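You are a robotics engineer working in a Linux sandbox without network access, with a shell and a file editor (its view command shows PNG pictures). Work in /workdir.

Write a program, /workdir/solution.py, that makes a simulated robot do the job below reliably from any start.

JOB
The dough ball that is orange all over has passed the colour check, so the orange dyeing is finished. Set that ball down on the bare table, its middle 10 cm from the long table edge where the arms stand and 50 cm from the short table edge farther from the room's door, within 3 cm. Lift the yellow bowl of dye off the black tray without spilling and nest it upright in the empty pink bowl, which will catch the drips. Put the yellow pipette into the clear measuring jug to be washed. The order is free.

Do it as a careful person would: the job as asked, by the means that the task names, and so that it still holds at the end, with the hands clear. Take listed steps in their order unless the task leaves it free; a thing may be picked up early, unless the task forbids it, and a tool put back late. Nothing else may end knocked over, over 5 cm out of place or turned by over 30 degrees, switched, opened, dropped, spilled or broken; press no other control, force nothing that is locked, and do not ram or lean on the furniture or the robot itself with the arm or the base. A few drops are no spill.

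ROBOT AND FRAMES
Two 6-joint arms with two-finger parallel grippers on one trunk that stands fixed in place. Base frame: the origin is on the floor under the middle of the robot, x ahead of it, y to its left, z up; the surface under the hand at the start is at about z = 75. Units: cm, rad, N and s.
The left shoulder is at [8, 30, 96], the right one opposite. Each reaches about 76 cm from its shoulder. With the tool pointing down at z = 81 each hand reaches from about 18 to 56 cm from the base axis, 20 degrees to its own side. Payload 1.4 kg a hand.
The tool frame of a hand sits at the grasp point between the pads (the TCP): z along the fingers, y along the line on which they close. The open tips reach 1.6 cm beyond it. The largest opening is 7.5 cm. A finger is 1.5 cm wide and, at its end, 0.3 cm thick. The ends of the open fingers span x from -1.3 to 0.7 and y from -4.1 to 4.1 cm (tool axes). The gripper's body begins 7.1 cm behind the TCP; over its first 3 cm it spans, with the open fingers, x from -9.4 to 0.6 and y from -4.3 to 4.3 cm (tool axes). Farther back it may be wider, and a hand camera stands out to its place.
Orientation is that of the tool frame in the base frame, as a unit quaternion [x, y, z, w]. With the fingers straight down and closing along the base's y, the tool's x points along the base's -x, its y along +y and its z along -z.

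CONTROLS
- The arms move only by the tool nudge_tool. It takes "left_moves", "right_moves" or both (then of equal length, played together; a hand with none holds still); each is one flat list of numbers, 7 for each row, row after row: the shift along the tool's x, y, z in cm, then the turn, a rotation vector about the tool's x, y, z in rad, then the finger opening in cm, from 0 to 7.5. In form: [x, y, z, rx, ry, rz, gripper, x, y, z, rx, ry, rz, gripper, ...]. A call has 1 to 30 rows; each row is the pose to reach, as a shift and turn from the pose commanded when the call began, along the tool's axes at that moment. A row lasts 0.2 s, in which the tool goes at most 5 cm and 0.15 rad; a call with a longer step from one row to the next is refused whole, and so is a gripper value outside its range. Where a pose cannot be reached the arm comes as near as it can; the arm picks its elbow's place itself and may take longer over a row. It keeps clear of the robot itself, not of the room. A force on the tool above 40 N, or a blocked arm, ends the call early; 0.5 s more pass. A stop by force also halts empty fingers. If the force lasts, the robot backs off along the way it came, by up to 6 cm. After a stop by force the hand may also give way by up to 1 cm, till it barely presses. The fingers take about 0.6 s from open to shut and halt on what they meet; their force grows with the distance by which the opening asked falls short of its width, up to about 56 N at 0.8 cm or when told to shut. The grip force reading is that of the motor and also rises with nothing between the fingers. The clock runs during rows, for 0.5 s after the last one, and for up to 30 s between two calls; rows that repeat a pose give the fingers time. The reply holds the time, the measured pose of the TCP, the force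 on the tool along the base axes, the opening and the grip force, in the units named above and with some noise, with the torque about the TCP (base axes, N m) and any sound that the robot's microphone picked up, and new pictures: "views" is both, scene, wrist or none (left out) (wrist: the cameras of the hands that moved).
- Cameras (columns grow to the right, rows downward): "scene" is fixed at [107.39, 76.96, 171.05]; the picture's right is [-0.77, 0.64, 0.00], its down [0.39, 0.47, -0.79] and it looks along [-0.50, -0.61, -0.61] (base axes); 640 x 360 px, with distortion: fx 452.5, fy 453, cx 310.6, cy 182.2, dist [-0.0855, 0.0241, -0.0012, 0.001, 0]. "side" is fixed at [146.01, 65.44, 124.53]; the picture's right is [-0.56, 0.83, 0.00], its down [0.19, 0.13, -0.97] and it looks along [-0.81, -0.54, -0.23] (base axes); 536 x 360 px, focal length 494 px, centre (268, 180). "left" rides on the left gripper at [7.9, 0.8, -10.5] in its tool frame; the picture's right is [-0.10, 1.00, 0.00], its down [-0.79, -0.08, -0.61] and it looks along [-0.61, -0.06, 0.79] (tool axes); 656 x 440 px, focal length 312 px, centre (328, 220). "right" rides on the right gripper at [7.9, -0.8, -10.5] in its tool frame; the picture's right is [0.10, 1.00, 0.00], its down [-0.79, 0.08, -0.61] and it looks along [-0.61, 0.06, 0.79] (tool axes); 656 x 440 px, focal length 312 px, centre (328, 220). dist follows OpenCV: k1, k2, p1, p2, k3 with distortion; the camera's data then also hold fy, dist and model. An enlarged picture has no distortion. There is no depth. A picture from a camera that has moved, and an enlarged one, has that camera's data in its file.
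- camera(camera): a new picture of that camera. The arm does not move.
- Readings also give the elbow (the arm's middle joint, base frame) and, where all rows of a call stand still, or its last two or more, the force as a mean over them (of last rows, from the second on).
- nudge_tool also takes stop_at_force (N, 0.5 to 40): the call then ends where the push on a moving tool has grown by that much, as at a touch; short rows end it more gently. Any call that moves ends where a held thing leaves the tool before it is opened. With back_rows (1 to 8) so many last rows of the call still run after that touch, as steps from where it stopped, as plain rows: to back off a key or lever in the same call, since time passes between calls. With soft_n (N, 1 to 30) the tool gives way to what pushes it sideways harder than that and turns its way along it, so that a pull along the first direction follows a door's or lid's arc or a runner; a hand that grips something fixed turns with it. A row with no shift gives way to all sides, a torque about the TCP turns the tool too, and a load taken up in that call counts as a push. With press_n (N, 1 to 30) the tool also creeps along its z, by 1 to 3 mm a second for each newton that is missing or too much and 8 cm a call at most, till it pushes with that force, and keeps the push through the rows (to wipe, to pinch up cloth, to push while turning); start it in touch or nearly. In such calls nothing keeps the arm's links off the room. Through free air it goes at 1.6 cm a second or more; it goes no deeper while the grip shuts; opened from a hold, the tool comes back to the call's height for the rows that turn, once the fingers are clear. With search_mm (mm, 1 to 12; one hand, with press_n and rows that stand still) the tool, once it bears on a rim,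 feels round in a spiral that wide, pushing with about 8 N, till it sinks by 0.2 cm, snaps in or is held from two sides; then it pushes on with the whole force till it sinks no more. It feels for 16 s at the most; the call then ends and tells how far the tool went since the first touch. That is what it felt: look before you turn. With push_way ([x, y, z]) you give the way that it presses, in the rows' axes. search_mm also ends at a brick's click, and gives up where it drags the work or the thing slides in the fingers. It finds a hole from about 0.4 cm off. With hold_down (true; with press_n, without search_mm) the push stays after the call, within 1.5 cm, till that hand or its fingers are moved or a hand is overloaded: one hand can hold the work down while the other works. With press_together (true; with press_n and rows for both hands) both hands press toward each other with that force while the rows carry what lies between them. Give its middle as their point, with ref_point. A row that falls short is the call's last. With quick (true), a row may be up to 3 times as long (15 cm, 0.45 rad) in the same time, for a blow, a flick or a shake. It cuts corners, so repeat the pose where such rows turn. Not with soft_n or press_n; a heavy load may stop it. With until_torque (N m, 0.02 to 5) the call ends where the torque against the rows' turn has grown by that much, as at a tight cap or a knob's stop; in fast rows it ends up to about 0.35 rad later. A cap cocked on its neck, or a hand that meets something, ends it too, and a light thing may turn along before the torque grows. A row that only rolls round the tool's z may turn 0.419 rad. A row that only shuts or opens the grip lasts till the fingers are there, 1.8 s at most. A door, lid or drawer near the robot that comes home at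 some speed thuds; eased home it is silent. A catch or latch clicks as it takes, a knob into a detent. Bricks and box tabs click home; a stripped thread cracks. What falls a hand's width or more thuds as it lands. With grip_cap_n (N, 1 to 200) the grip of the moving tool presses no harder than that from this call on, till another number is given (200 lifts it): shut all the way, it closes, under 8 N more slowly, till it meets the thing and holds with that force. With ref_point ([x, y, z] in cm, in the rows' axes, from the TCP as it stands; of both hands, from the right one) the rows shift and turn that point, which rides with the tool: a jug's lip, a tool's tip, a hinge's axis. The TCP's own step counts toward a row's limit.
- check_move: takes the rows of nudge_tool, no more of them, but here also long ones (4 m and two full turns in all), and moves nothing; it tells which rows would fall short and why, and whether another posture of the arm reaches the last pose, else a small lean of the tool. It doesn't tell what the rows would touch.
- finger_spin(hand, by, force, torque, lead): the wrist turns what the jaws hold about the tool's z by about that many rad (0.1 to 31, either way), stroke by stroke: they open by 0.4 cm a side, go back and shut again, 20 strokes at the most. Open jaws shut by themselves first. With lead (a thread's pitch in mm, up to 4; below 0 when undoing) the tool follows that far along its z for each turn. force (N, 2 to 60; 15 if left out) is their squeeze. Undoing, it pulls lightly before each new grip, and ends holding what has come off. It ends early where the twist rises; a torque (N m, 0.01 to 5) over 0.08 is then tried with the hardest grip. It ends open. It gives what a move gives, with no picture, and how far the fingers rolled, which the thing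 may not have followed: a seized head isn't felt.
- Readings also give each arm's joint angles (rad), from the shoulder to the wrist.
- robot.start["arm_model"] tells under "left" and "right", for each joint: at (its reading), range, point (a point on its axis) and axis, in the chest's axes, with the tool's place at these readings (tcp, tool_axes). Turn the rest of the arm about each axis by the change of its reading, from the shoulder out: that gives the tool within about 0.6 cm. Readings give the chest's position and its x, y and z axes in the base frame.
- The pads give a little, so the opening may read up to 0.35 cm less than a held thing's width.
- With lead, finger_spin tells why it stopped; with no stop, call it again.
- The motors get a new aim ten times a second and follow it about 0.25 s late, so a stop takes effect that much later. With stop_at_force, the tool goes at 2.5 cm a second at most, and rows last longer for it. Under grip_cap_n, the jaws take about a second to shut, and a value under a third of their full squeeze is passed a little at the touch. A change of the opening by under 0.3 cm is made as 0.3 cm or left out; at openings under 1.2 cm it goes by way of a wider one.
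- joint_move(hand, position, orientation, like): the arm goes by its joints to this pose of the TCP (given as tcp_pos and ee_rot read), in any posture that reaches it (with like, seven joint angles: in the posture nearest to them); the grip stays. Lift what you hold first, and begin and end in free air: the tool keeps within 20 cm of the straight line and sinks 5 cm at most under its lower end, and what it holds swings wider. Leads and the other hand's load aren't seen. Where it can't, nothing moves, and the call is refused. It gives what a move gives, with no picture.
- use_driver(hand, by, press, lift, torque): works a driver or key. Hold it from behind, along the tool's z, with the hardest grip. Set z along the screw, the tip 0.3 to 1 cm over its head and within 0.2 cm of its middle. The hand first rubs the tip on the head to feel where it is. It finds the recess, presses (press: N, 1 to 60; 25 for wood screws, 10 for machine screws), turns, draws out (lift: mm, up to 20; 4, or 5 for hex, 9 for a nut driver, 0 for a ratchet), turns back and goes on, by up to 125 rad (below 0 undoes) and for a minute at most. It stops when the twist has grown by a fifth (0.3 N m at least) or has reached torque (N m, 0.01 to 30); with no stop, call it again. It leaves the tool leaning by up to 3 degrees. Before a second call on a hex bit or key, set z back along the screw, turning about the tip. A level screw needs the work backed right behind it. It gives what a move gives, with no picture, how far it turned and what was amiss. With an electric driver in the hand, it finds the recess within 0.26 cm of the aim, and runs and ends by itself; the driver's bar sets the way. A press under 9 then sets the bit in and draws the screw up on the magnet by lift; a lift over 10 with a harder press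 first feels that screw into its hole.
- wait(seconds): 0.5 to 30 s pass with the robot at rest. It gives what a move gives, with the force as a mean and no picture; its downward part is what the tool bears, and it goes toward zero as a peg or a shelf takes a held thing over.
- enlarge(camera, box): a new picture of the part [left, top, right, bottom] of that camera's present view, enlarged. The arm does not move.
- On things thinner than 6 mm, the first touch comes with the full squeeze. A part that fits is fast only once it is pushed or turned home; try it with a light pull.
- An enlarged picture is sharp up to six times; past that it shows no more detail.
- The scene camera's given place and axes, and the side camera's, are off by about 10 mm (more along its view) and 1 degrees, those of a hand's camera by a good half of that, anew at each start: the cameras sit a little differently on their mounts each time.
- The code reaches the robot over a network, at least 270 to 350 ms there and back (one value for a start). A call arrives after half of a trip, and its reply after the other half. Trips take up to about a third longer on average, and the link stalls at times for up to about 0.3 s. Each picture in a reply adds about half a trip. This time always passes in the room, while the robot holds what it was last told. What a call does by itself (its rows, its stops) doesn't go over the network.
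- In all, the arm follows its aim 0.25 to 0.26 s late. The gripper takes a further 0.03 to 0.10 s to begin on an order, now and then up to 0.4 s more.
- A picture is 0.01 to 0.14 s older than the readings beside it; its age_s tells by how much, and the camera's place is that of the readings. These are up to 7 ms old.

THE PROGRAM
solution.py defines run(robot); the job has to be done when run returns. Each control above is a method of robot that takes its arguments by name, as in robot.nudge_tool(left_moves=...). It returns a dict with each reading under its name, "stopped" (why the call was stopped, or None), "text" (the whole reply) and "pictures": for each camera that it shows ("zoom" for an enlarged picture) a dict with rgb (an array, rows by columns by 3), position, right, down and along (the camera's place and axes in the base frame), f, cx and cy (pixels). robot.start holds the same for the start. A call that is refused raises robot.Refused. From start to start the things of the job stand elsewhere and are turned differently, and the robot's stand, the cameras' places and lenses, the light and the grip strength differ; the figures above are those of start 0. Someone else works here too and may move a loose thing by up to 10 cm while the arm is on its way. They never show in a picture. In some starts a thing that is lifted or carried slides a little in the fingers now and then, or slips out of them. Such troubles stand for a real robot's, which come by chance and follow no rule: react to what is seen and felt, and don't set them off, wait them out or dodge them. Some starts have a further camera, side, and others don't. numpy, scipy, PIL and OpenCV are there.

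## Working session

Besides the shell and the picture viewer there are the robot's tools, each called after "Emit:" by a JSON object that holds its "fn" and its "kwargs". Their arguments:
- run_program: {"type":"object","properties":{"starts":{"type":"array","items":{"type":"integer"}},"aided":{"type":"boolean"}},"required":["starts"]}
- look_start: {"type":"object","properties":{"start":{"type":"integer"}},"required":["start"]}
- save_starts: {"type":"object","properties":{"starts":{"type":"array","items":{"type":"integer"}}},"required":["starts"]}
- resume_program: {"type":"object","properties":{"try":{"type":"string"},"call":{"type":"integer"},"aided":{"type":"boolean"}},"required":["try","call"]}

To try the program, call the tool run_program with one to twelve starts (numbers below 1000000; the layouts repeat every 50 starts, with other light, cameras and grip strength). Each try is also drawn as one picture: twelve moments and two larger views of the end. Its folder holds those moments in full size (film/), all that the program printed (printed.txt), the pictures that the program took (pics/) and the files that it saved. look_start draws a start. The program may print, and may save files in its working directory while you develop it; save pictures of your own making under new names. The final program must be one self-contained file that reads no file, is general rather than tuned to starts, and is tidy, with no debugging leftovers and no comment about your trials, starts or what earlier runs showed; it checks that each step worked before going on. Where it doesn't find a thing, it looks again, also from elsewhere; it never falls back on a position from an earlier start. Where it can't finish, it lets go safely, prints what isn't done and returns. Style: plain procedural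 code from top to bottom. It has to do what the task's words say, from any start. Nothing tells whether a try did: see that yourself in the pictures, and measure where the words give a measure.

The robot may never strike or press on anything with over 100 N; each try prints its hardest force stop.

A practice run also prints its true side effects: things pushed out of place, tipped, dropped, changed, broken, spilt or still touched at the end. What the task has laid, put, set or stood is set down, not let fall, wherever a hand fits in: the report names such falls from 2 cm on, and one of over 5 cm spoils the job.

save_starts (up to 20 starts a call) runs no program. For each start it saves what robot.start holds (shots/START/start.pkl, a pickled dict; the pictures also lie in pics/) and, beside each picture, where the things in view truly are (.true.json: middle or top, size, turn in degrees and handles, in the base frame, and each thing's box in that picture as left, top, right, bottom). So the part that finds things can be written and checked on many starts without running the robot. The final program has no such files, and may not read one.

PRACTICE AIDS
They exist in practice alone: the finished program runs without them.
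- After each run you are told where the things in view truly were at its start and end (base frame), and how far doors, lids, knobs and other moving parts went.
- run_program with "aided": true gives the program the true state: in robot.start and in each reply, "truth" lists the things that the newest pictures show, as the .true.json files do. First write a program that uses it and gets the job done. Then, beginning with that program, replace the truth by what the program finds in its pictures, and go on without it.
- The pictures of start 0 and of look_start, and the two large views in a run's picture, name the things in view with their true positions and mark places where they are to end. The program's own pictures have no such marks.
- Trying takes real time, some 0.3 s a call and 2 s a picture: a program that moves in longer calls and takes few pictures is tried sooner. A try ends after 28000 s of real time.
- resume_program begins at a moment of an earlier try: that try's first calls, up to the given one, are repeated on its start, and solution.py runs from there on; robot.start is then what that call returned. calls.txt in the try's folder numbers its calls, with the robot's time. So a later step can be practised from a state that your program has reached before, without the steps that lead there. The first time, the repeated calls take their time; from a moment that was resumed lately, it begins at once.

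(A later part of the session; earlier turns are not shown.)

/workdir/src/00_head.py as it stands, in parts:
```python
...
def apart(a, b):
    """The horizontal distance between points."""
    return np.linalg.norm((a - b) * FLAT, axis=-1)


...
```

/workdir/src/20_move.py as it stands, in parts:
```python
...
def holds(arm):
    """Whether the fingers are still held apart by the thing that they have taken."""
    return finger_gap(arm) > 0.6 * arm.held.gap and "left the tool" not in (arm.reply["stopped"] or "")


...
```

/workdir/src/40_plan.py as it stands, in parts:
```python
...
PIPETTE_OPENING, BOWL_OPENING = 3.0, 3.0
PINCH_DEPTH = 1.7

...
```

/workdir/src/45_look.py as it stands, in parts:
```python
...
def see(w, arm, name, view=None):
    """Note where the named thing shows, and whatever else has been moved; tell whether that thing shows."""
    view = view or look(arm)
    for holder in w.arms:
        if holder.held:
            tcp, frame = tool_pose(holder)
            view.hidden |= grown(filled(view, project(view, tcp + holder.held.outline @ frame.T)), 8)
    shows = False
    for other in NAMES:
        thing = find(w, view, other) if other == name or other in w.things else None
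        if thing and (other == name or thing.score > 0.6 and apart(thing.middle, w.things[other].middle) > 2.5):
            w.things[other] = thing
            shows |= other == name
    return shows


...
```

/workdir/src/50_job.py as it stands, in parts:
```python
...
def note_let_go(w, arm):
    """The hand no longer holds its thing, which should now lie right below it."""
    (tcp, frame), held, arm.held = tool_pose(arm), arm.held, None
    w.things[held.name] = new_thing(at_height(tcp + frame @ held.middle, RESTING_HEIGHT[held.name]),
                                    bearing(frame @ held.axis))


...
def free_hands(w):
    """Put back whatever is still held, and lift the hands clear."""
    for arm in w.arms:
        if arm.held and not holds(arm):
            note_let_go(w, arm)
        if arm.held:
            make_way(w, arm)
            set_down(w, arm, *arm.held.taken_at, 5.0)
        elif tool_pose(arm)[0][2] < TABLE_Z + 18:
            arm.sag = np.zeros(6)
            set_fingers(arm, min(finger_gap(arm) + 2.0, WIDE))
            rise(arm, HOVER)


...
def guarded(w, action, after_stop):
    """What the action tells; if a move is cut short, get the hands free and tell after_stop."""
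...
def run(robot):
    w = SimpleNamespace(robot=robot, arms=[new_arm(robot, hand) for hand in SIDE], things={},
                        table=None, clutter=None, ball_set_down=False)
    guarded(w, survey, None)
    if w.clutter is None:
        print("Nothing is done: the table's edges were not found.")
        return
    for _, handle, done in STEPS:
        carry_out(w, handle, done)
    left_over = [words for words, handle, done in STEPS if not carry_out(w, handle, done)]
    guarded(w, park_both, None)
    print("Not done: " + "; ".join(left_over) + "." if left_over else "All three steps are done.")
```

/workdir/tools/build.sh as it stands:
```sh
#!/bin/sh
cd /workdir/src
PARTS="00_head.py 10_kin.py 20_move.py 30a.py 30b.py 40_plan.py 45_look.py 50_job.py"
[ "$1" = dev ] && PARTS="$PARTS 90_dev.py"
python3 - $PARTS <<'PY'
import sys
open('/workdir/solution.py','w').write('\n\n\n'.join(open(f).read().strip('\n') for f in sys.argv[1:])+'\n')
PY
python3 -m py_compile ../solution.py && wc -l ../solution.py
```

```bash
cd /workdir && grep -v "^ *miss" runs/009_start11/log.txt | sed -n '/BALL_DONE/,$p' | cut -c1-200 | sed 's/handle_//; s/; the commanded pose.*//' | grep -v "park>\|face>" | head -150
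```

```text
   BALL_DONE False
   PLAN_BALL arm=left tcp=[57.49 14.91 77.8 ] score=-0.75 place=[42.19 -3.08 77.37] turn=0.0
57 173.0 l ball>close_in>travel 12 [55.8 16.  86.7] D45.7 t26 r10 F [-6  2  0] gap 7.5 0.1  
58 None camera left ball>close_in>see
   SEEN ball middle=[58.   14.75 77.65] cover=0.83 fill=0.85 score=0.71
59 176.7 l ball>close_in>travel 10 [56.7 15.3 81.9] D45.5 t25 r10 F [0 1 2] gap 7.5 0.2  
60 None camera left ball>close_in>see
   SEEN ball middle=[57.99 14.82 77.68] cover=0.78 fill=0.82 score=0.64
61 180.7 l ball>settle>move 11 [57.7 14.9 77.9] D45.8 t26 r9 F [-6  2  1] gap 7.5 0.0  
62 184.7 l ball>grip>set_fingers 8 [58.  14.8 78. ] D45.9 t26 r9 F [-2  1  1] gap 5.21 3.4  
63 187.2 l ball>rise>move 9 [57.7 14.9 80.3] D46.3 t25 r9 F [ 1  0 -3] gap 5.21 2.8  
      TRUE all-orange dough ball [57.6 15.1 79.8] 90.0 
64 194.1 l ball>set_down>travel 30 [42.3 -2.4 84.2] D42.1 t25 r-15 F [ 4 -4 -2] gap 5.21 2.6  
      TRUE all-orange dough ball [42.3 -2.1 83.6] 90.0 
65 196.9 l ball>set_down>travel 10 [41.7 -3.  80.8] D41.2 t26 r-16 F [1 0 0] gap 5.21 3.2  
      TRUE all-orange dough ball [41.7 -2.6 80.3] 90.0 1
66 199.1 l ball>set_down>settle>move 7 [41.6 -3.1 78.8] D40.9 t26 r-16 F [2 0 2] gap 5.21 2.7  
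      TRUE all-orange dough ball [41.7 -2.8 78.3] 90.0 
67 202.3 l ball>set_down>move 9 [41.8 -3.3 77.8] D40.7 t27 r-16 F [-3  3  3] gap 5.1 6.5  
      TRUE all-orange dough ball [41.9 -2.9 77.4] 90.0 
68 203.4 l ball>set_down>relax 2 [41.9 -3.3 77.9] D40.7 t27 r-16 F [ 1 -1  1] gap 5.1 6.0  
69 205.4 l ball>set_down>back_off>set_fingers 5 [41.9 -3.4 77.9] D40.7 t27 r-16 F [ 3 -2 -1] gap 7.5 0.1  
70 208.4 l ball>set_down>back_off>move 11 [41.  -2.9 80.6] D40.4 t26 r-16 F [ 4 -3  0] gap 7.5 0.0  
71 211.2 l ball>set_down>back_off>rise>move 10 [41.1 -2.9 85.5] D41.7 t26 r-16 F [ 0  0 -3] gap 7.5 0.0  
74 None camera right ball_done>look_for>see
   SEEN ball middle=[41.79 -2.95 77.57] cover=1.0 fill=0.91 score=0.91
   BALL_DONE False
   PLAN_BALL arm=right tcp=[41.48 -3.19 77.75] score=1.67 place=[ 45.15 -27.37  77.37] turn=-30.0
75 226.3 r ball>close_in>travel 11 [40.2 -4.7 86.1] D40.1 t17 r-3 F [-4 -3  1] gap 7.5 0.1  
76 None camera right ball>close_in>see
   SEEN ball middle=[41.96 -2.7  77.64] cover=0.94 fill=0.88 score=0.83
77 230.0 r ball>close_in>travel 10 [41.  -4.1 81.4] D39.6 t17 r-4 F [0 0 2] gap 7.5 0.1  
78 None camera right ball>close_in>see
   SEEN ball middle=[41.91 -2.82 77.58] cover=0.89 fill=0.84 score=0.75
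79 234.0 r ball>settle>move 12 [41.3 -3.9 77. ] D39.3 t17 r-3 F [-2 -2  1] gap 7.5 0.1  
80 237.9 r ball>grip>set_fingers 8 [41.3 -3.9 77. ] D39.3 t17 r-3 F [-2 -2  2] gap 5.19 3.4  
81 240.5 r ball>rise>move 9 [41.2 -4.  79.8] D39.9 t16 r-3 F [ 2  0 -2] gap 5.19 3.4  
      TRUE all-orange dough ball [41.8 -3.2 80.1] 89.0 1
82 247.4 r ball>set_down>travel 30 [ 44.3 -27.3  81.7] D34.7 t18 r-6 F [1 1 1] gap 5.19 3.8  
      TRUE all-orange dough ball [ 45.3 -27.   82.3] 60.0 2
83 249.8 r ball>set_down>travel 8 [ 44.3 -27.7  79.8] D34.2 t17 r-6 F [-1  0  0] gap 5.19 3.8  
      TRUE all-orange dough ball [ 45.3 -27.4  80.3] 60.0 2
84 251.9 r ball>set_down>settle>move 7 [ 44.4 -27.5  78. ] D34.0 t17 r-6 F [ 0 -1  0] gap 5.19 3.5  
      TRUE all-orange dough ball [ 45.4 -27.4  78.6] 60.0 1
85 254.7 r ball>set_down>move 10 [ 44.5 -27.5  76.8] D33.8 t18 r-6 F [-1 -2  3] gap 5.19 3.2  
      TRUE all-orange dough ball [ 45.5 -27.4  77.4] 60.0 1
86 255.9 r ball>set_down>relax 2 [ 44.5 -27.5  76.8] D33.8 t18 r-6 F [0 0 0] gap 5.19 3.6  
87 257.9 r ball>set_down>back_off>set_fingers 5 [ 44.5 -27.5  76.8] D33.8 t18 r-6 F [0 0 1] gap 7.5 0.0  
88 260.9 r ball>set_down>back_off>move 11 [ 44.1 -27.5  79.8] D33.9 t18 r-6 F [ 1  1 -1] gap 7.5 0.1  
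89 263.7 r ball>set_down>back_off>rise>move 10 [ 44.  -27.6  84.7] D35.4 t18 r-6 F [ 0  0 -3] gap 7.5 0.0  
91 None camera right ball_done>look_for>see
   SEEN ball middle=[ 44.98 -27.43  77.57] cover=1.0 fill=0.9 score=0.9
   BALL_DONE True
   BOWL_DONE False
94 None camera left bowl>look_for>see
   SEEN pink middle=[39.92 23.65 74.69] cover=1.0 fill=0.99 score=0.99
96 None camera left bowl>look_for>see
   SEEN yellow middle=[60.43  4.08 75.54] cover=1.0 fill=0.9 score=0.9
   PLAN_BOWL arm=left tcp=[56.08  7.8  80.94] score=1.92 place=[39.92 23.65 76.24] turn=0.0
97 285.4 l bowl>close_in>travel 25 [55.1  8.8 89. ] D49.2 t17 r-68 F [-5  1  0] gap 7.5 0.1  
98 None camera left bowl>close_in>see
   SEEN yellow middle=[60.64  3.82 75.48] cover=0.78 fill=0.92 score=0.71
99 289.1 l bowl>close_in>travel 9 [55.7  7.8 85. ] D48.6 t17 r-69 F [-9  2 -1] gap 4.2 0.1  
100 None camera left bowl>close_in>see
   SEEN yellow middle=[60.7   3.84 75.37] cover=0.83 fill=0.92 score=0.77
101 293.7 l bowl>settle>move 14 [56.3  7.4 81.3] D48.5 t17 r-69 F [-2  1  1] gap 3.0 0.1  
102 295.5 l bowl>settle>move 5 [56.7  7.3 81. ] D48.7 t18 r-69 F [-8  2  1] gap 3.0 0.1  
103 297.2 l bowl>settle>move 5 [56.1  7.5 80.4] D48.4 t17 r-69 F [ 8 -1  0] gap 3.0 0.1  
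104 301.2 l bowl>grip>set_fingers 8 [56.4  7.5 80.6] D48.5 t17 r-69 F [ 3 -1  0] gap 0.46 6.5  
      TRUE yellow [60.9  4.5 78.1] 93.0 1
105 302.8 l bowl>grip>set_fingers 4 [56.3  7.4 80.6] D48.4 t17 r-69 F [ 6 -2  1] gap 0.42 50.8  
106 305.4 l bowl>rise>move 9 [55.6  7.7 81.2] D48.7 t15 r-69 F [-1  2 -4] gap 0.4 51.4  
      TRUE yellow [60.1  4.9 78.4] 93.0 2
107 308.0 l bowl>rise>move 9 [55.3  7.8 82.3] D49.0 t14 r-69 F [-1  0 -4] gap 0.4 50.9  
      TRUE yellow [59.8  4.9 79.4] 93.0 3
108 None camera left bowl>look_past_bowl
   SEE pink False
   HELD [-0.31 -3.86  6.69] foot [59.55  4.6  76.72]
   PLAN_NESTING frame
109 314.1 l bowl>nest_bowl>travel 30 [51.9 11.9 88.2] D45.4 t16 r-66 F [0 0 0] gap 0.0 39.8 stopped in row 19 (left hand): the held thing left the tool
      TRUE yellow [58.4 11.9 78. ] 112.0 
110 315.8 l free_hands>set_fingers 4 [51.8 11.9 88.2] D45.4 t16 r-66 F [ 0  0 -1] gap 1.99 0.1  
111 319.1 l free_hands>rise>move 12 [51.8 12.  95.2] D48.2 t16 r-66 F [-6  1 -2] gap 1.99 0.1  
   BOWL_DONE False
113 None camera left bowl>look_for>see
   SEEN pink middle=[39.96 23.69 74.62] cover=1.0 fill=0.98 score=0.98
   MOVED ball middle=[71.14 22.86 77.49] cover=0.94 fill=0.91 score=0.86
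115 None camera left bowl>look_for>see
   MOVED ball middle=[ 45.48 -27.37  77.56] cover=0.94 fill=0.86 score=0.82
   SEEN yellow middle=[57.74 11.88 75.53] cover=0.72 fill=0.94 score=0.68
   PLAN_BOWL arm=left tcp=[56.41 17.45 80.92] score=1.82 place=[39.96 23.69 76.17] turn=0.0
116 334.2 l bowl>close_in>travel 17 [55.4 18.9 89.9] D49.2 t20 r-21 F [-5  1  0] gap 7.5 0.1  
117 None camera left bowl>close_in>see
   MOVED ball middle=[71.53 22.66 77.52] cover=0.89 fill=0.92 score=0.82
   SEEN yellow middle=[58.08 11.89 75.5 ] cover=0.83 fill=0.93 score=0.77
118 337.9 l bowl>close_in>travel 10 [56.2 17.8 84.8] D48.7 t20 r-22 F [-4  0  1] gap 2.98 0.0  
119 None camera left bowl>close_in>see
   SEEN yellow middle=[57.7  11.89 75.5 ] cover=0.61 fill=0.87 score=0.53
120 342.2 l bowl>settle>move 13 [56.5 17.4 80.9] D48.1 t19 r-23 F [-3  0  1] gap 2.98 0.0  
121 346.2 l bowl>grip>set_fingers 8 [56.7 17.3 80.7] D47.9 t20 r-23 F [-1  0  1] gap 0.42 6.6  
122 347.8 l bowl>grip>set_fingers 4 [56.7 17.3 80.7] D47.9 t20 r-23 F [-1  0  0] gap 0.34 50.8  
123 350.4 l bowl>rise>move 9 [56.6 17.5 81.3] D48.1 t19 r-23 F [ 5  0 -3] gap 0.34 50.8  
      TRUE yellow [58.1 12.3 78.6] 108.0 1
124 353.0 l bowl>rise>move 9 [56.2 17.6 82.3] D48.4 t18 r-23 F [ 1  0 -3] gap 0.34 50.6  
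      TRUE yellow [57.7 12.3 79.5] 108.0 1
125 None camera left bowl>look_past_bowl
   SEE pink False
   HELD [ 1.11 -3.62  6.46] foot [57.22 12.44 76.97]
   PLAN_NESTING frame
126 358.6 l bowl>nest_bowl>travel 30 [51.6 20.8 88.1] D44.8 t20 r-20 F [0 0 0] gap 0.0 38.9 stopped in row 18 (left hand): the held thing left the tool
      TRUE yellow [60.7  3.1 78. ] -165.0 
127 360.4 l free_hands>set_fingers 4 [51.6 20.8 88.1] D44.8 t19 r-20 F [-1 -1  0] gap 1.99 0.0  
128 363.6 l free_hands>rise>move 12 [51.6 20.7 95.2] D47.8 t19 r-20 F [-6  0 -1] gap 1.99 0.0  
   BOWL_DONE False
130 None camera left bowl>look_for>see
   SEEN pink middle=[39.85 23.71 74.78] cover=0.94 fill=0.98 score=0.93
132 None camera left bowl>look_for>see
   MOVED ball middle=[65.   16.86 77.62] cover=0.94 fill=0.94 score=0.88
   SEEN yellow middle=[61.04  3.34 75.2 ] cover=0.56 fill=0.87 score=0.48
   PLAN_BOWL arm=left tcp=[56.71  7.08 80.6 ] score=1.96 place=[39.85 23.71 76.33] turn=15.0
133 379.3 l bowl>close_in>travel 30 [55.5  7.8 89.8] D47.2 t18 r101 F [-6  3 -1] gap 7.5 0.1  
134 380.9 l bowl>close_in>travel 4 [55.7  7.6 89.9] D47.2 t18 r103 F [-3  2  0] gap 7.5 0.0  
135 None camera left bowl>close_in>see
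   MOVED ball middle=[75.35 -8.5  77.54] cover=0.83 fill=0.91 score=0.76
   SEEN yellow middle=[60.76  3.15 75.53] cover=0.94 fill=0.76 score=0.72
136 384.6 l bowl>close_in>travel 9 [55.8  7.4 85.2] D46.4 t17 r102 F [-1  0  2] gap 3.0 0.1  
137 None camera left bowl>close_in>see
   SEEN yellow middle=[60.79  3.29 75.54] cover=0.72 fill=0.73 score=0.53
138 389.3 l bowl>settle>move 14 [56.3  7.  81. ] D46.0 t17 r102 F [-1  1  1] gap 3.0 0.0  
139 393.2 l bowl>grip>set_fingers 8 [56.3  7.  80.7] D46.0 t17 r102 F [ 2 -1  1] gap 0.42 7.4  
      TRUE yellow [60.3  3.1 78.1] -167.0 
140 394.8 l bowl>grip>set_fingers 4 [56.3  7.  80.7] D46.0 t17 r102 F [3 0 1] gap 0.36 50.7  
141 397.4 l bowl>rise>move 9 [56.1  7.1 81.4] D46.2 t16 r102 F [ 1  0 -3] gap 0.36 50.3  
      TRUE yellow [59.9  3.3 78.6] -167.0 1
142 400.0 l bowl>rise>move 9 [55.8  7.2 82.7] D46.4 t16 r102 F [-1  0 -3] gap 0.36 50.9  
      TRUE yellow [59.9  3.5 79.7] -166.0 2
143 None camera left bowl>look_past_bowl
   SEE pink False
   HELD [0.37 3.79 6.61] foot [60.24  4.09 77.21]
   PLAN_NESTING frame
144 407.9 l bowl>nest_bowl>travel 30 [41.7 20.3 87.9] D31.0 t17 r103 F [ 4 -2 -1] gap 0.36 50.6  
      TRUE yellow [46.2 16.7 85.3] -159.0 2
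145 411.8 l bowl>nest_bowl>travel 16 [34.7 26.3 88.4] D24.1 t18 r107 F [ 2 -1  0] gap 0.27 51.1  
      TRUE yellow [39.6 23.2 85.8] -158.0 5
146 413.6 l bowl>nest_bowl>settle>move 5 [34.8 26.5 87.9] D24.1 t17 r107 F [-1  0  0] gap 0.27 51.1  
      TRUE yellow [39.7 23.4 85.3] -158.0 5
147 None camera left bowl>nest_bowl>look_past_bowl
   SEEN pink middle=[39.73 23.61 74.74] cover=0.56 fill=0.99 score=0.55
   HELD [0.18 3.95 6.79] foot [39.8  23.51 82.48]
148 417.6 l bowl>nest_bowl>move 12 [34.8 26.6 84.5] D21.9 t17 r107 F [-1 -1  1] gap 0.27 51.3  
```

View /workdir/runs/009_start11/film.png

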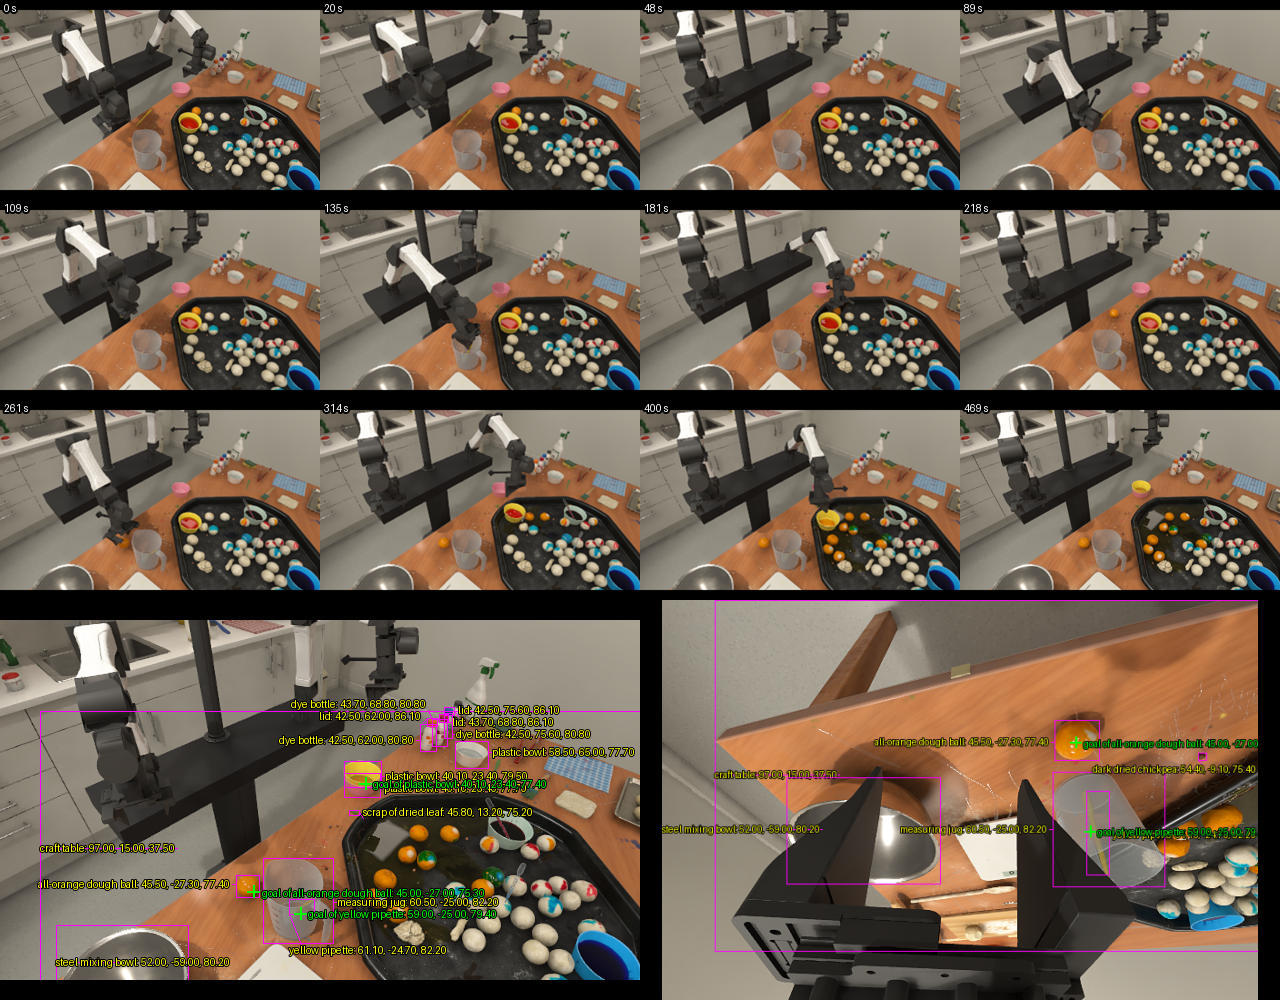

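```bash
cd /workdir && sed -n '104,112p' runs/009_start11/calls.txt | cut -c1-150; cp solution.py /tmp/dev_build.py; cat > solution.py <<'EOF'
import numpy as np
from scipy.spatial.transform import Rotation
def run(robot):
    r=robot.start; log=open('log.txt','w')
    P0=np.array(r['left_tcp_pos']); R=Rotation.from_quat(r['left_ee_rot']).as_matrix()
    def note(r):
        P=np.array(r['left_tcp_pos']); F=Rotation.from_quat(r['left_ee_rot']).as_matrix()
        b=[t for t in r.get('truth',[]) if t['name']=='plastic bowl' and t['size'][0]>11.75 and t['centre'][1]<50]
        print(r['time'],P.round(1),'gap',r['left_finger_gap'],r['left_grasp_force'],'F',r['left_force'],[(((np.array(t['centre'])-P)@F).round(2),t.get('tilt')) for t in b],(r['stopped'] or '')[:60],file=log,flush=True)
    note(r)
    steps=[(0,0,1.0)]*6+[(-1.0,1.0,0)]*18
    for d in steps:
        s=R.T@np.array(d)
        r=robot.nudge_tool(left_moves=[*(s/2),0,0,0,0,*s,0,0,0,0]); note(r)
        if r['stopped']: break
EOF
```

```text
104 301.2 s nudge_tool
105 302.8 s nudge_tool
106 305.4 s nudge_tool
107 308.0 s nudge_tool
108 308.3 s camera
109 314.1 s nudge_tool
110 315.8 s nudge_tool
111 319.1 s nudge_tool
112 324.5 s nudge_tool
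```

Emit:
{"fn": "resume_program", "kwargs": {"try": "009_start11", "call": 107, "aided": true}}

```text
start 11: the program ran to its end; ended at 316 s after 7 calls; force stops 0; side effects: spilled 41 ml or g; something was spilt; picture: runs/010_start11/film.png
truly, at the start (base frame, cm): all-orange dough ball middle [58.0, 15.0, 77.7], turned 90.0 degrees; craft table middle [97.0, 15.0, 37.5], turned 90.0 degrees; plastic bowl middle [61.0, 4.0, 78.0], turned 90.0 degrees; plastic bowl middle [39.8, 23.8, 77.7], turned 169.0 degrees; yellow pipette middle [38.9, -7.9, 75.5], turned 100.0 degrees; measuring jug middle [60.5, -25.0, 82.2], turned 0.0 degrees; scrap of dried leaf middle [45.8, 13.2, 75.2], turned 90.0 degrees; dark dried chickpea middle [54.4, -9.1, 75.4], turned 90.0 degrees; dark dried chickpea middle [46.3, 4.8, 75.3], turned 90.0 degrees; dark dried chickpea middle [45.1, 2.9, 75.4], turned 90.0 degrees; orange-dotted dough ball middle [65.5, 17.0, 77.4], turned 90.0 degrees; lid middle [42.5, 62.0, 86.1], turned 98.0 degrees; steel mixing bowl middle [52.0, -59.0, 80.2], turned 90.0 degrees; dye bottle middle [42.5, 62.0, 80.8], turned 98.0 degrees; split dough ball middle [72.1, 23.1, 77.4], turned 90.0 degrees; kitchen scale middle [72.0, -39.5, 75.9], turned 94.0 degrees
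truly, at the end (base frame, cm): all-orange dough ball middle [45.5, -27.3, 77.4], turned 60.0 degrees; craft table middle [97.0, 15.0, 37.5], turned 90.0 degrees; plastic bowl middle [58.7, 10.3, 78.0], turned 66.0 degrees; plastic bowl middle [39.8, 23.8, 77.7], turned 169.0 degrees; yellow pipette middle [61.1, -24.7, 82.2], turned -176.0 degrees; measuring jug middle [60.5, -25.0, 82.2], turned 0.0 degrees; dark dried chickpea middle [46.3, 4.8, 75.3], turned 90.0 degrees; orange-flecked dough ball middle [67.5, 8.2, 77.4], turned 90.0 degrees; scrap of dried leaf middle [45.8, 13.2, 75.2], turned 90.0 degrees; dark dried chickpea middle [45.1, 2.9, 75.4], turned 90.0 degrees; orange-dotted dough ball middle [65.5, 17.0, 77.4], turned 90.0 degrees; dented dough ball middle [68.0, -2.9, 77.6], turned 90.0 degrees; blue-patched dough ball middle [72.2, 9.9, 77.5], turned 90.0 degrees; dark dried chickpea middle [54.4, -9.1, 75.4], turned 90.0 degrees; flat-sided dough ball middle [69.6, -8.5, 77.3], turned 90.0 degrees; split dough ball middle [72.1, 23.1, 77.4], turned 90.0 degrees
```

```bash
cd /workdir && cat $(ls -dt runs/*/ | head -1)log.txt; cp /tmp/dev_build.py solution.py
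```

```text
308.0 [55.4  7.8 82.3] gap 0.4 51.0 F [-1.4, 0.6, -3.6] [(array([-0.68, -4.41,  4.12]), 3)] 
309.2 [55.2  7.8 82.9] gap 0.4 51.1 F [-0.1, 1.0, -4.1] [(array([-0.7 , -4.35,  4.07]), 3)] 
310.5 [55.2  7.9 84.2] gap 0.4 51.2 F [-9.3, 2.8, -4.0] [(array([-0.74, -4.44,  4.06]), 3)] 
311.6 [55.1  7.9 84.9] gap 0.4 51.0 F [0.5, -0.8, -4.0] [(array([-0.69, -4.43,  4.1 ]), 3)] 
312.8 [55.2  7.9 86.1] gap 0.4 51.1 F [-1.2, 0.4, -3.9] [(array([-0.7 , -4.37,  4.1 ]), 3)] 
314.0 [55.2  7.9 87.3] gap 0.4 51.0 F [-6.0, 2.7, -4.1] [(array([-0.76, -4.46,  4.09]), 3)] 
315.2 [55.3  7.9 88.7] gap 1.34 0.0 F [3.9, -1.0, -1.5] [(array([-2.57, -0.09,  9.11]), 39)] 
316.3 [55.5  7.9 89.2] gap 0.0 39.2 F [-3.8, 1.6, 0.5] [(array([-3.81,  2.04, 11.05]), 0)] stopped in row 1 (left hand): the held thing left the tool; 
```

```bash
cd /workdir && python3 - <<'EOF'
p='src/40_plan.py'; s=open(p).read()
s=s.replace('PINCH_DEPTH = 1.7','PINCH_DEPTH = 2.2'); open(p,'w').write(s)
p='src/45_look.py'; s=open(p).read()
s=s.replace("thing.score > 0.6 and apart(thing.middle, w.things[other].middle) > 2.5)","thing.score > 0.6 and 2.5 < apart(thing.middle, w.things[other].middle) < 13)"); open(p,'w').write(s)
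p='src/50_job.py'; s=open(p).read()
s=s.replace('''        if arm.held and not holds(arm):
            note_let_go(w, arm)
''','''        if arm.held and not holds(arm):
            w.bowl_dropped |= arm.held.name == "yellow"
            note_let_go(w, arm)
''')
s=s.replace("ball_set_down=False)","ball_set_down=False, bowl_dropped=False)")
s=s.replace('''    guarded(w, park_both, None)
''','''    if w.bowl_dropped:
        left_over.append("the yellow bowl slipped out of the fingers, so dye may be spilled")
    guarded(w, park_both, None)
''')
open(p,'w').write(s)
EOF
tools/build.sh dev; grep -v "park>\|face>" runs/009_start0/log.txt | cut -c1-170 | sed 's/handle_//' | sed -n '/SURVEY/,/BALL_DONE/p'; grep -A40 "PLAN_BOWL" runs/009_start0/log.txt | cut -c1-150 | sed 's/handle_//' | tail -32;  sed -n '/PLAN_NESTING/,$p' runs/009_start0/log.txt | cut -c1-150 | sed 's/handle_//' | grep -v "park>\|face>" | tail -n +8 | head -24
```

```text
1474 ../solution.py
   SURVEY 21s [ 50.4  -22.35  75.  ] [-0.2 -0.1 -0.1 -1.3  0.7  0.8] [-0.7 -0.1  0.7 -5.   2.4  0.3]
   SEEN jug middle=[ 64.1 -20.2  75. ] score=0.87
   SEEN yellow middle=[65.63  9.03 75.29] cover=0.89 fill=0.94 score=0.84
   SEEN pink middle=[46.25 30.7  74.79] cover=0.94 fill=0.96 score=0.91
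   SEEN ball middle=[62.95 19.69 77.6 ] cover=1.0 fill=0.87 score=0.87
   SEEN pipette middle=[45.17  7.11 75.5 ] heading=-89.73 score=0.96
   PIPETTE_DONE False
26 None camera left pipette>look_for>see
   SEEN pipette middle=[44.97  6.9  75.5 ] heading=-89.06 score=0.9
   PLAN_WASHING None
   PLAN_RELAYING arm=left tcp=[44.96  7.6  76.73] score=5.16 place=[48.4 -2.  75.5] turn=39.06
27 81.6 l pipette>take_pipette>close_in>travel 22 [44.8  7.6 85.8] D43.7 t16 r58 F [-5  2  0] gap 7.49 0.1  
28 None camera left pipette>take_pipette>close_in>see
   SEEN pipette middle=[45.03  6.93 75.5 ] heading=-89.68 score=0.63
29 85.6 l pipette>take_pipette>close_in>travel 10 [45.1  7.5 81. ] D42.5 t17 r58 F [0 0 2] gap 3.01 0.1  
30 None camera left pipette>take_pipette>close_in>see
   SEEN pipette middle=[45.04  6.65 75.5 ] heading=-89.79 score=0.88
31 89.0 l pipette>take_pipette>settle>move 8 [44.8  7.2 77.9] D41.9 t16 r58 F [-1  2  2] gap 3.01 0.1  
32 91.8 l pipette>take_pipette>move 10 [44.9  7.1 76.8] D41.7 t16 r58 F [1 0 5] gap 3.01 0.1  
         miss [0.  0.  0.6] 0.4 sag [ 0.1 -0.1  0.1]
33 93.0 l pipette>take_pipette>relax 2 [44.9  7.1 76.9] D41.8 t16 r58 F [ 3 -2  0] gap 3.01 0.1  
34 97.0 l pipette>take_pipette>grip>set_fingers 8 [44.9  7.2 76.8] D41.8 t16 r58 F [0 0 0] gap 0.64 32.3  
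35 99.6 l pipette>take_pipette>rise>move 9 [44.8  7.2 80.6] D42.5 t16 r58 F [ 0  0 -2] gap 0.64 31.7  
      TRUE yellow pipette [44.8  7.4 79.2] -90.0 2
36 104.7 l pipette>set_down>travel 21 [47.6 -1.8 80. ] D48.6 t16 r12 F [-6  5 -1] gap 0.64 32.2  
      TRUE yellow pipette [47.9 -1.5 78.5] -50.0 2
37 106.9 l pipette>set_down>settle>move 7 [47.9 -1.6 78. ] D48.2 t17 r12 F [0 0 2] gap 0.64 31.7  
      TRUE yellow pipette [48.  -1.5 76.6] -50.0 2
38 109.5 l pipette>set_down>move 9 [47.9 -1.6 77. ] D48.1 t17 r12 F [0 0 4] gap 0.64 31.9  
      TRUE yellow pipette [48.  -1.4 75.5] -50.0 2
         miss [-0.   0.   0.5] 0.4 sag [ 0.1 -0.   0.1]
39 110.8 l pipette>set_down>relax 2 [47.8 -1.6 77. ] D48.1 t17 r12 F [ 4 -3  0] gap 0.64 31.6  
40 113.2 l pipette>set_down>back_off>set_fingers 5 [48.  -1.5 77. ] D48.1 t17 r12 F [ 0 -1  0] gap 2.43 0.0  
41 116.3 l pipette>set_down>back_off>move 11 [47.8 -1.4 79.6] D48.4 t16 r12 F [ 0  0 -2] gap 2.43 0.0  
         miss [-0.2  0.1 -0.4] 0.5 sag [ 0.1 -0.1  0.3]
42 119.1 l pipette>set_down>back_off>rise>move 10 [47.9 -1.4 84.7] D49.5 t17 r12 F [-1  0 -2] gap 2.43 0.1  
   PIPETTE_DONE False
         miss [ 0.1 -0.   0.4] 0.5 sag [ 0. -0. -0.]
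45 None camera right pipette>look_for>see
   SEEN pipette middle=[48.43 -1.28 75.5 ] heading=-49.83 score=0.95
   PLAN_INSERTION score=1.12
   PLAN_WASHING arm=right tcp=[45.86  1.6  76.93]
46 138.5 r pipette>take_pipette>close_in>travel 30 [44.2  2.3 87.1] D48.8 t30 r-68 F [ -8 -12  -1] gap 7.49 0.1  
47 140.9 r pipette>take_pipette>close_in>travel 8 [44.7  3.2 86.5] D49.3 t32 r-74 F [-3 -7  0] gap 7.49 0.0  
48 None camera right pipette>take_pipette>close_in>see
   SEEN pipette middle=[48.29 -1.39 75.5 ] heading=-50.04 score=0.92
49 145.1 r pipette>take_pipette>close_in>travel 10 [44.7  3.3 81.5] D48.5 t33 r-74 F [ 0 -1  1] gap 2.94 0.0  
50 None camera right pipette>take_pipette>close_in>see
   SEEN pipette middle=[48.15 -1.14 75.5 ] heading=-50.11 score=0.94
51 148.8 r pipette>take_pipette>settle>move 8 [44.5  3.3 78.4] D48.3 t32 r-74 F [-2 -4  2] gap 2.94 0.0  
52 151.7 r pipette>take_pipette>move 10 [44.6  3.4 77.8] D48.5 t33 r-74 F [-4 -7  4] gap 2.98 0.4  
         miss [ 0.1 -0.   1.1] 0.8 sag [0.1 0.1 0.1]
53 152.9 r pipette>take_pipette>relax 2 [44.6  3.4 77.9] D48.5 t33 r-74 F [ 0 -1  0] gap 2.94 0.1  
54 156.8 r pipette>take_pipette>grip>set_fingers 8 [44.6  3.4 77.8] D48.5 t33 r-74 F [0 0 0] gap 0.64 43.4  
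55 159.4 r pipette>take_pipette>rise>move 9 [44.7  3.4 81.6] D48.8 t33 r-74 F [ 1  2 -2] gap 0.64 42.2  
      TRUE yellow pipette [48.  -1.5 79.2] -50.0 2
      TRUE yellow pipette [ 47.  -18.8  88.7] -140.0 35
      TRUE yellow pipette [ 48.  -22.6  92.1] -171.0 41
58 None camera right pipette>stand_in_jug>see
   SEEN jug middle=[ 64.3 -20.1  75. ] score=0.7
   PLAN_INSERTION score=1.12
59 176.0 r pipette>stand_in_jug>travel 19 [ 64.8 -19.8 104.7] D50.2 t50 r0 F [-8 -2 -3] gap 0.64 43.5  
      TRUE yellow pipette [ 65.1 -20.   99.1] -171.0 75
         miss [ 0.3 -0.2  0.3] 0.8 sag [-0.1  0.1  0. ]
60 177.6 r pipette>stand_in_jug>settle>move 4 [ 64.3 -19.2 103.9] D50.1 t48 r0 F [8 0 3] gap 0.64 43.0  
      TRUE yellow pipette [ 64.4 -19.6  98.2] -172.0 73
         miss [-0.3  0.2 -0.5] 1.2 sag [ 0.1 -0.   0.3]
61 179.3 r pipette>stand_in_jug>settle>move 4 [ 64.7 -19.2 105.1] D50.2 t51 r-0 F [-2  0 -2] gap 0.64 42.6  
      TRUE yellow pipette [ 65.  -19.7  99.4] -170.0 75
         miss [0.2 0.1 0.6] 1.3 sag [-0.  -0.1 -0. ]
62 181.1 r pipette>stand_in_jug>settle>move 5 [ 64.5 -19.6 104.3] D50.3 t49 r0 F [-1  0  2] gap 0.64 42.8  
      TRUE yellow pipette [ 64.6 -19.7  98.7] -173.0 73
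64 None camera left pipette>stand_in_jug>watch>see
   SEEN jug middle=[ 64.2 -20.6  75. ] score=0.4
65 193.9 r pipette>stand_in_jug>move 27 [ 64.5 -20.   88.5] D45.3 t45 r-0 F [-3  0  1] gap 0.64 42.7  
      TRUE yellow pipette [ 64.5 -20.2  83.1] -171.0 69
         miss [ 0.  -0.3  0. ] 0.5 sag [ 0.  -0.1  0.1]
66 195.9 r pipette>stand_in_jug>set_fingers 5 [ 64.6 -20.   88.5] D45.3 t45 r-0 F [-2  0  1] gap 2.46 0.1  
      TRUE yellow pipette [ 65.8 -20.1  82. ] -172.0 60
67 201.4 r pipette>stand_in_jug>move 23 [ 64.6 -19.3 104.5] D50.2 t50 r0 F [0 0 1] gap 2.46 0.0  
70 None camera left pipette_done
   SEEN jug middle=[ 64.1 -20.5  75. ] score=0.4
   IN_JUG True
73 None camera right pipette_done
   SEEN jug middle=[ 64.1 -20.1  75. ] score=0.84
   IN_JUG True
   PIPETTE_DONE True
76 None camera left ball_done>look_for>see
   SEEN ball middle=[62.93 19.71 77.61] cover=1.0 fill=0.85 score=0.85
   BALL_DONE False
         miss [ 0.3 -0.1  0.5] 0.8 sag [0.1 0.1 0. ]
108 322.3 l bowl>settle>move 5 [61.6 13.  80.5] D48.3 t27 r-58 F [1 0 0] gap 3.01 0.0  
         miss [-0.2  0.3 -0.4] 0.8 sag [ 0.2 -0.1  0.3]
109 324.3 l bowl>settle>move 5 [62.2 12.7 81.1] D48.3 t28 r-59 F [ 4  0 -1] gap 3.01 0.0  
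         miss [ 0.4 -0.1  0.2] 1.0 sag [-0.  -0.   0.1]
110 328.3 l bowl>grip>set_fingers 8 [62.2 12.7 81.3] D48.4 t28 r-59 F [ 3 -1  1] gap 0.45 8.2  
111 330.0 l bowl>grip>set_fingers 4 [62.1 12.8 81.2] D48.3 t28 r-59 F [ 2 -1  0] gap 0.42 55.8  
112 332.6 l bowl>rise>move 9 [61.1 13.1 81.6] D48.6 t25 r-59 F [-2  1 -3] gap 0.38 55.7  
      TRUE yellow [64.8  9.1 78.2] 89.0 2
         miss [-1.   0.3 -1.1] 2.9 sag [ 0.6 -0.2  0.8]
113 335.3 l bowl>rise>move 9 [60.8 13.3 82.2] D48.8 t24 r-59 F [ 0  0 -5] gap 0.38 56.0  
      TRUE yellow [64.5  9.4 78.7] 89.0 3
         miss [-0.3  0.2 -0.9] 1.1 sag [ 0.8 -0.4  1.3]
114 None camera left bowl>look_past_bowl
   SEE pink False
   HELD [ 2.22 -3.93  6.74] foot [64.36  8.98 76.  ]
   PLAN_NESTING frame
115 343.3 l bowl>nest_bowl>travel 30 [49.6 26.4 88.7] D37.7 t25 r-46 F [ 7 -1 -1] gap 0.38 56.1  
      TRUE yellow [53.3 22.3 85.5] 89.0 2
116 347.7 l bowl>nest_bowl>travel 18 [42.3 35.  89.1] D31.2 t28 r-32 F [ 4  1 -2] gap 0.38 56.2  
      TRUE yellow [46.2 30.7 86.2] 89.0 2
         miss [-0.1 -0.3  0.5] 0.3 sag [ 0.8 -0.2  1.1]
117 349.5 l bowl>nest_bowl>settle>move 5 [42.2 35.1 88.6] D31.1 t28 r-32 F [-1 -1 -1] gap 0.38 55.9  
      TRUE yellow [46.1 30.8 85.8] 89.0 2
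118 None camera left bowl>nest_bowl>look_past_bowl
   SEEN pink middle=[46.51 30.59 74.7 ] cover=0.44 fill=0.99 score=0.44
   HELD [ 2.09 -3.97  6.55] foot [46.14 30.51 83.  ]
119 354.0 l bowl>nest_bowl>move 14 [42.5 34.9 84.8] D29.4 t28 r-32 F [-1  0  0] gap 0.38 56.1  
      TRUE yellow [46.4 30.6 81.9] 89.0 2
         miss [-0.  -0.1  0.2] 0.2 sag [ 0.9 -0.1  1.1]
120 357.4 l bowl>nest_bowl>move 13 [42.3 35.1 82.6] D28.5 t28 r-32 F [0 0 0] gap 0.38 56.6  
      TRUE yellow [46.3 30.7 79.7] 89.0 2
      TRUE yellow [46.1 30.8 85.8] 89.0 2
118 None camera left bowl>nest_bowl>look_past_bowl
   SEEN pink middle=[46.51 30.59 74.7 ] cover=0.44 fill=0.99 score=0.44
   HELD [ 2.09 -3.97  6.55] foot [46.14 30.51 83.  ]
119 354.0 l bowl>nest_bowl>move 14 [42.5 34.9 84.8] D29.4 t28 r-32 F [-1  0  0] gap 0.38 56.1  
      TRUE yellow [46.4 30.6 81.9] 89.0 2
         miss [-0.  -0.1  0.2] 0.2 sag [ 0.9 -0.1  1.1]
120 357.4 l bowl>nest_bowl>move 13 [42.3 35.1 82.6] D28.5 t28 r-32 F [0 0 0] gap 0.38 56.6  
      TRUE yellow [46.3 30.7 79.7] 89.0 2
         miss [-0.2 -0.1  0.2] 0.1 sag [ 0.9 -0.1  1.1]
121 358.6 l bowl>nest_bowl>relax 2 [42.1 35.  82.4] D28.4 t27 r-32 F [0 0 0] gap 0.38 56.4  
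      TRUE yellow [46.  30.7 79.5] 89.0 2
122 360.6 l bowl>nest_bowl>back_off>set_fingers 5 [42.3 35.  82.6] D28.5 t28 r-32 F [-2 -1  2] gap 1.98 0.1  
      TRUE pink [45.9 30.9 77.8] 88.0 1
123 363.7 l bowl>nest_bowl>back_off>move 11 [41.6 34.9 85.5] D28.9 t28 r-32 F [ 0  0 -2] gap 1.98 0.1  
124 366.5 l bowl>nest_bowl>back_off>rise>move 10 [41.5 34.9 90.5] D31.3 t28 r-32 F [ 0  0 -2] gap 1.98 0.1  
126 None camera left bowl_done
   BOWL_DONE True
   SEEN pink middle=[46.05 30.78 75.04] cover=0.33 fill=0.75 score=0.25
   SEEN yellow middle=[46.44 30.32 76.09] cover=0.78 fill=0.9 score=0.7
128 None camera left pipette_done
   SEEN jug middle=[ 64.  -20.4  75. ] score=0.4
   IN_JUG True
131 None camera right pipette_done
```

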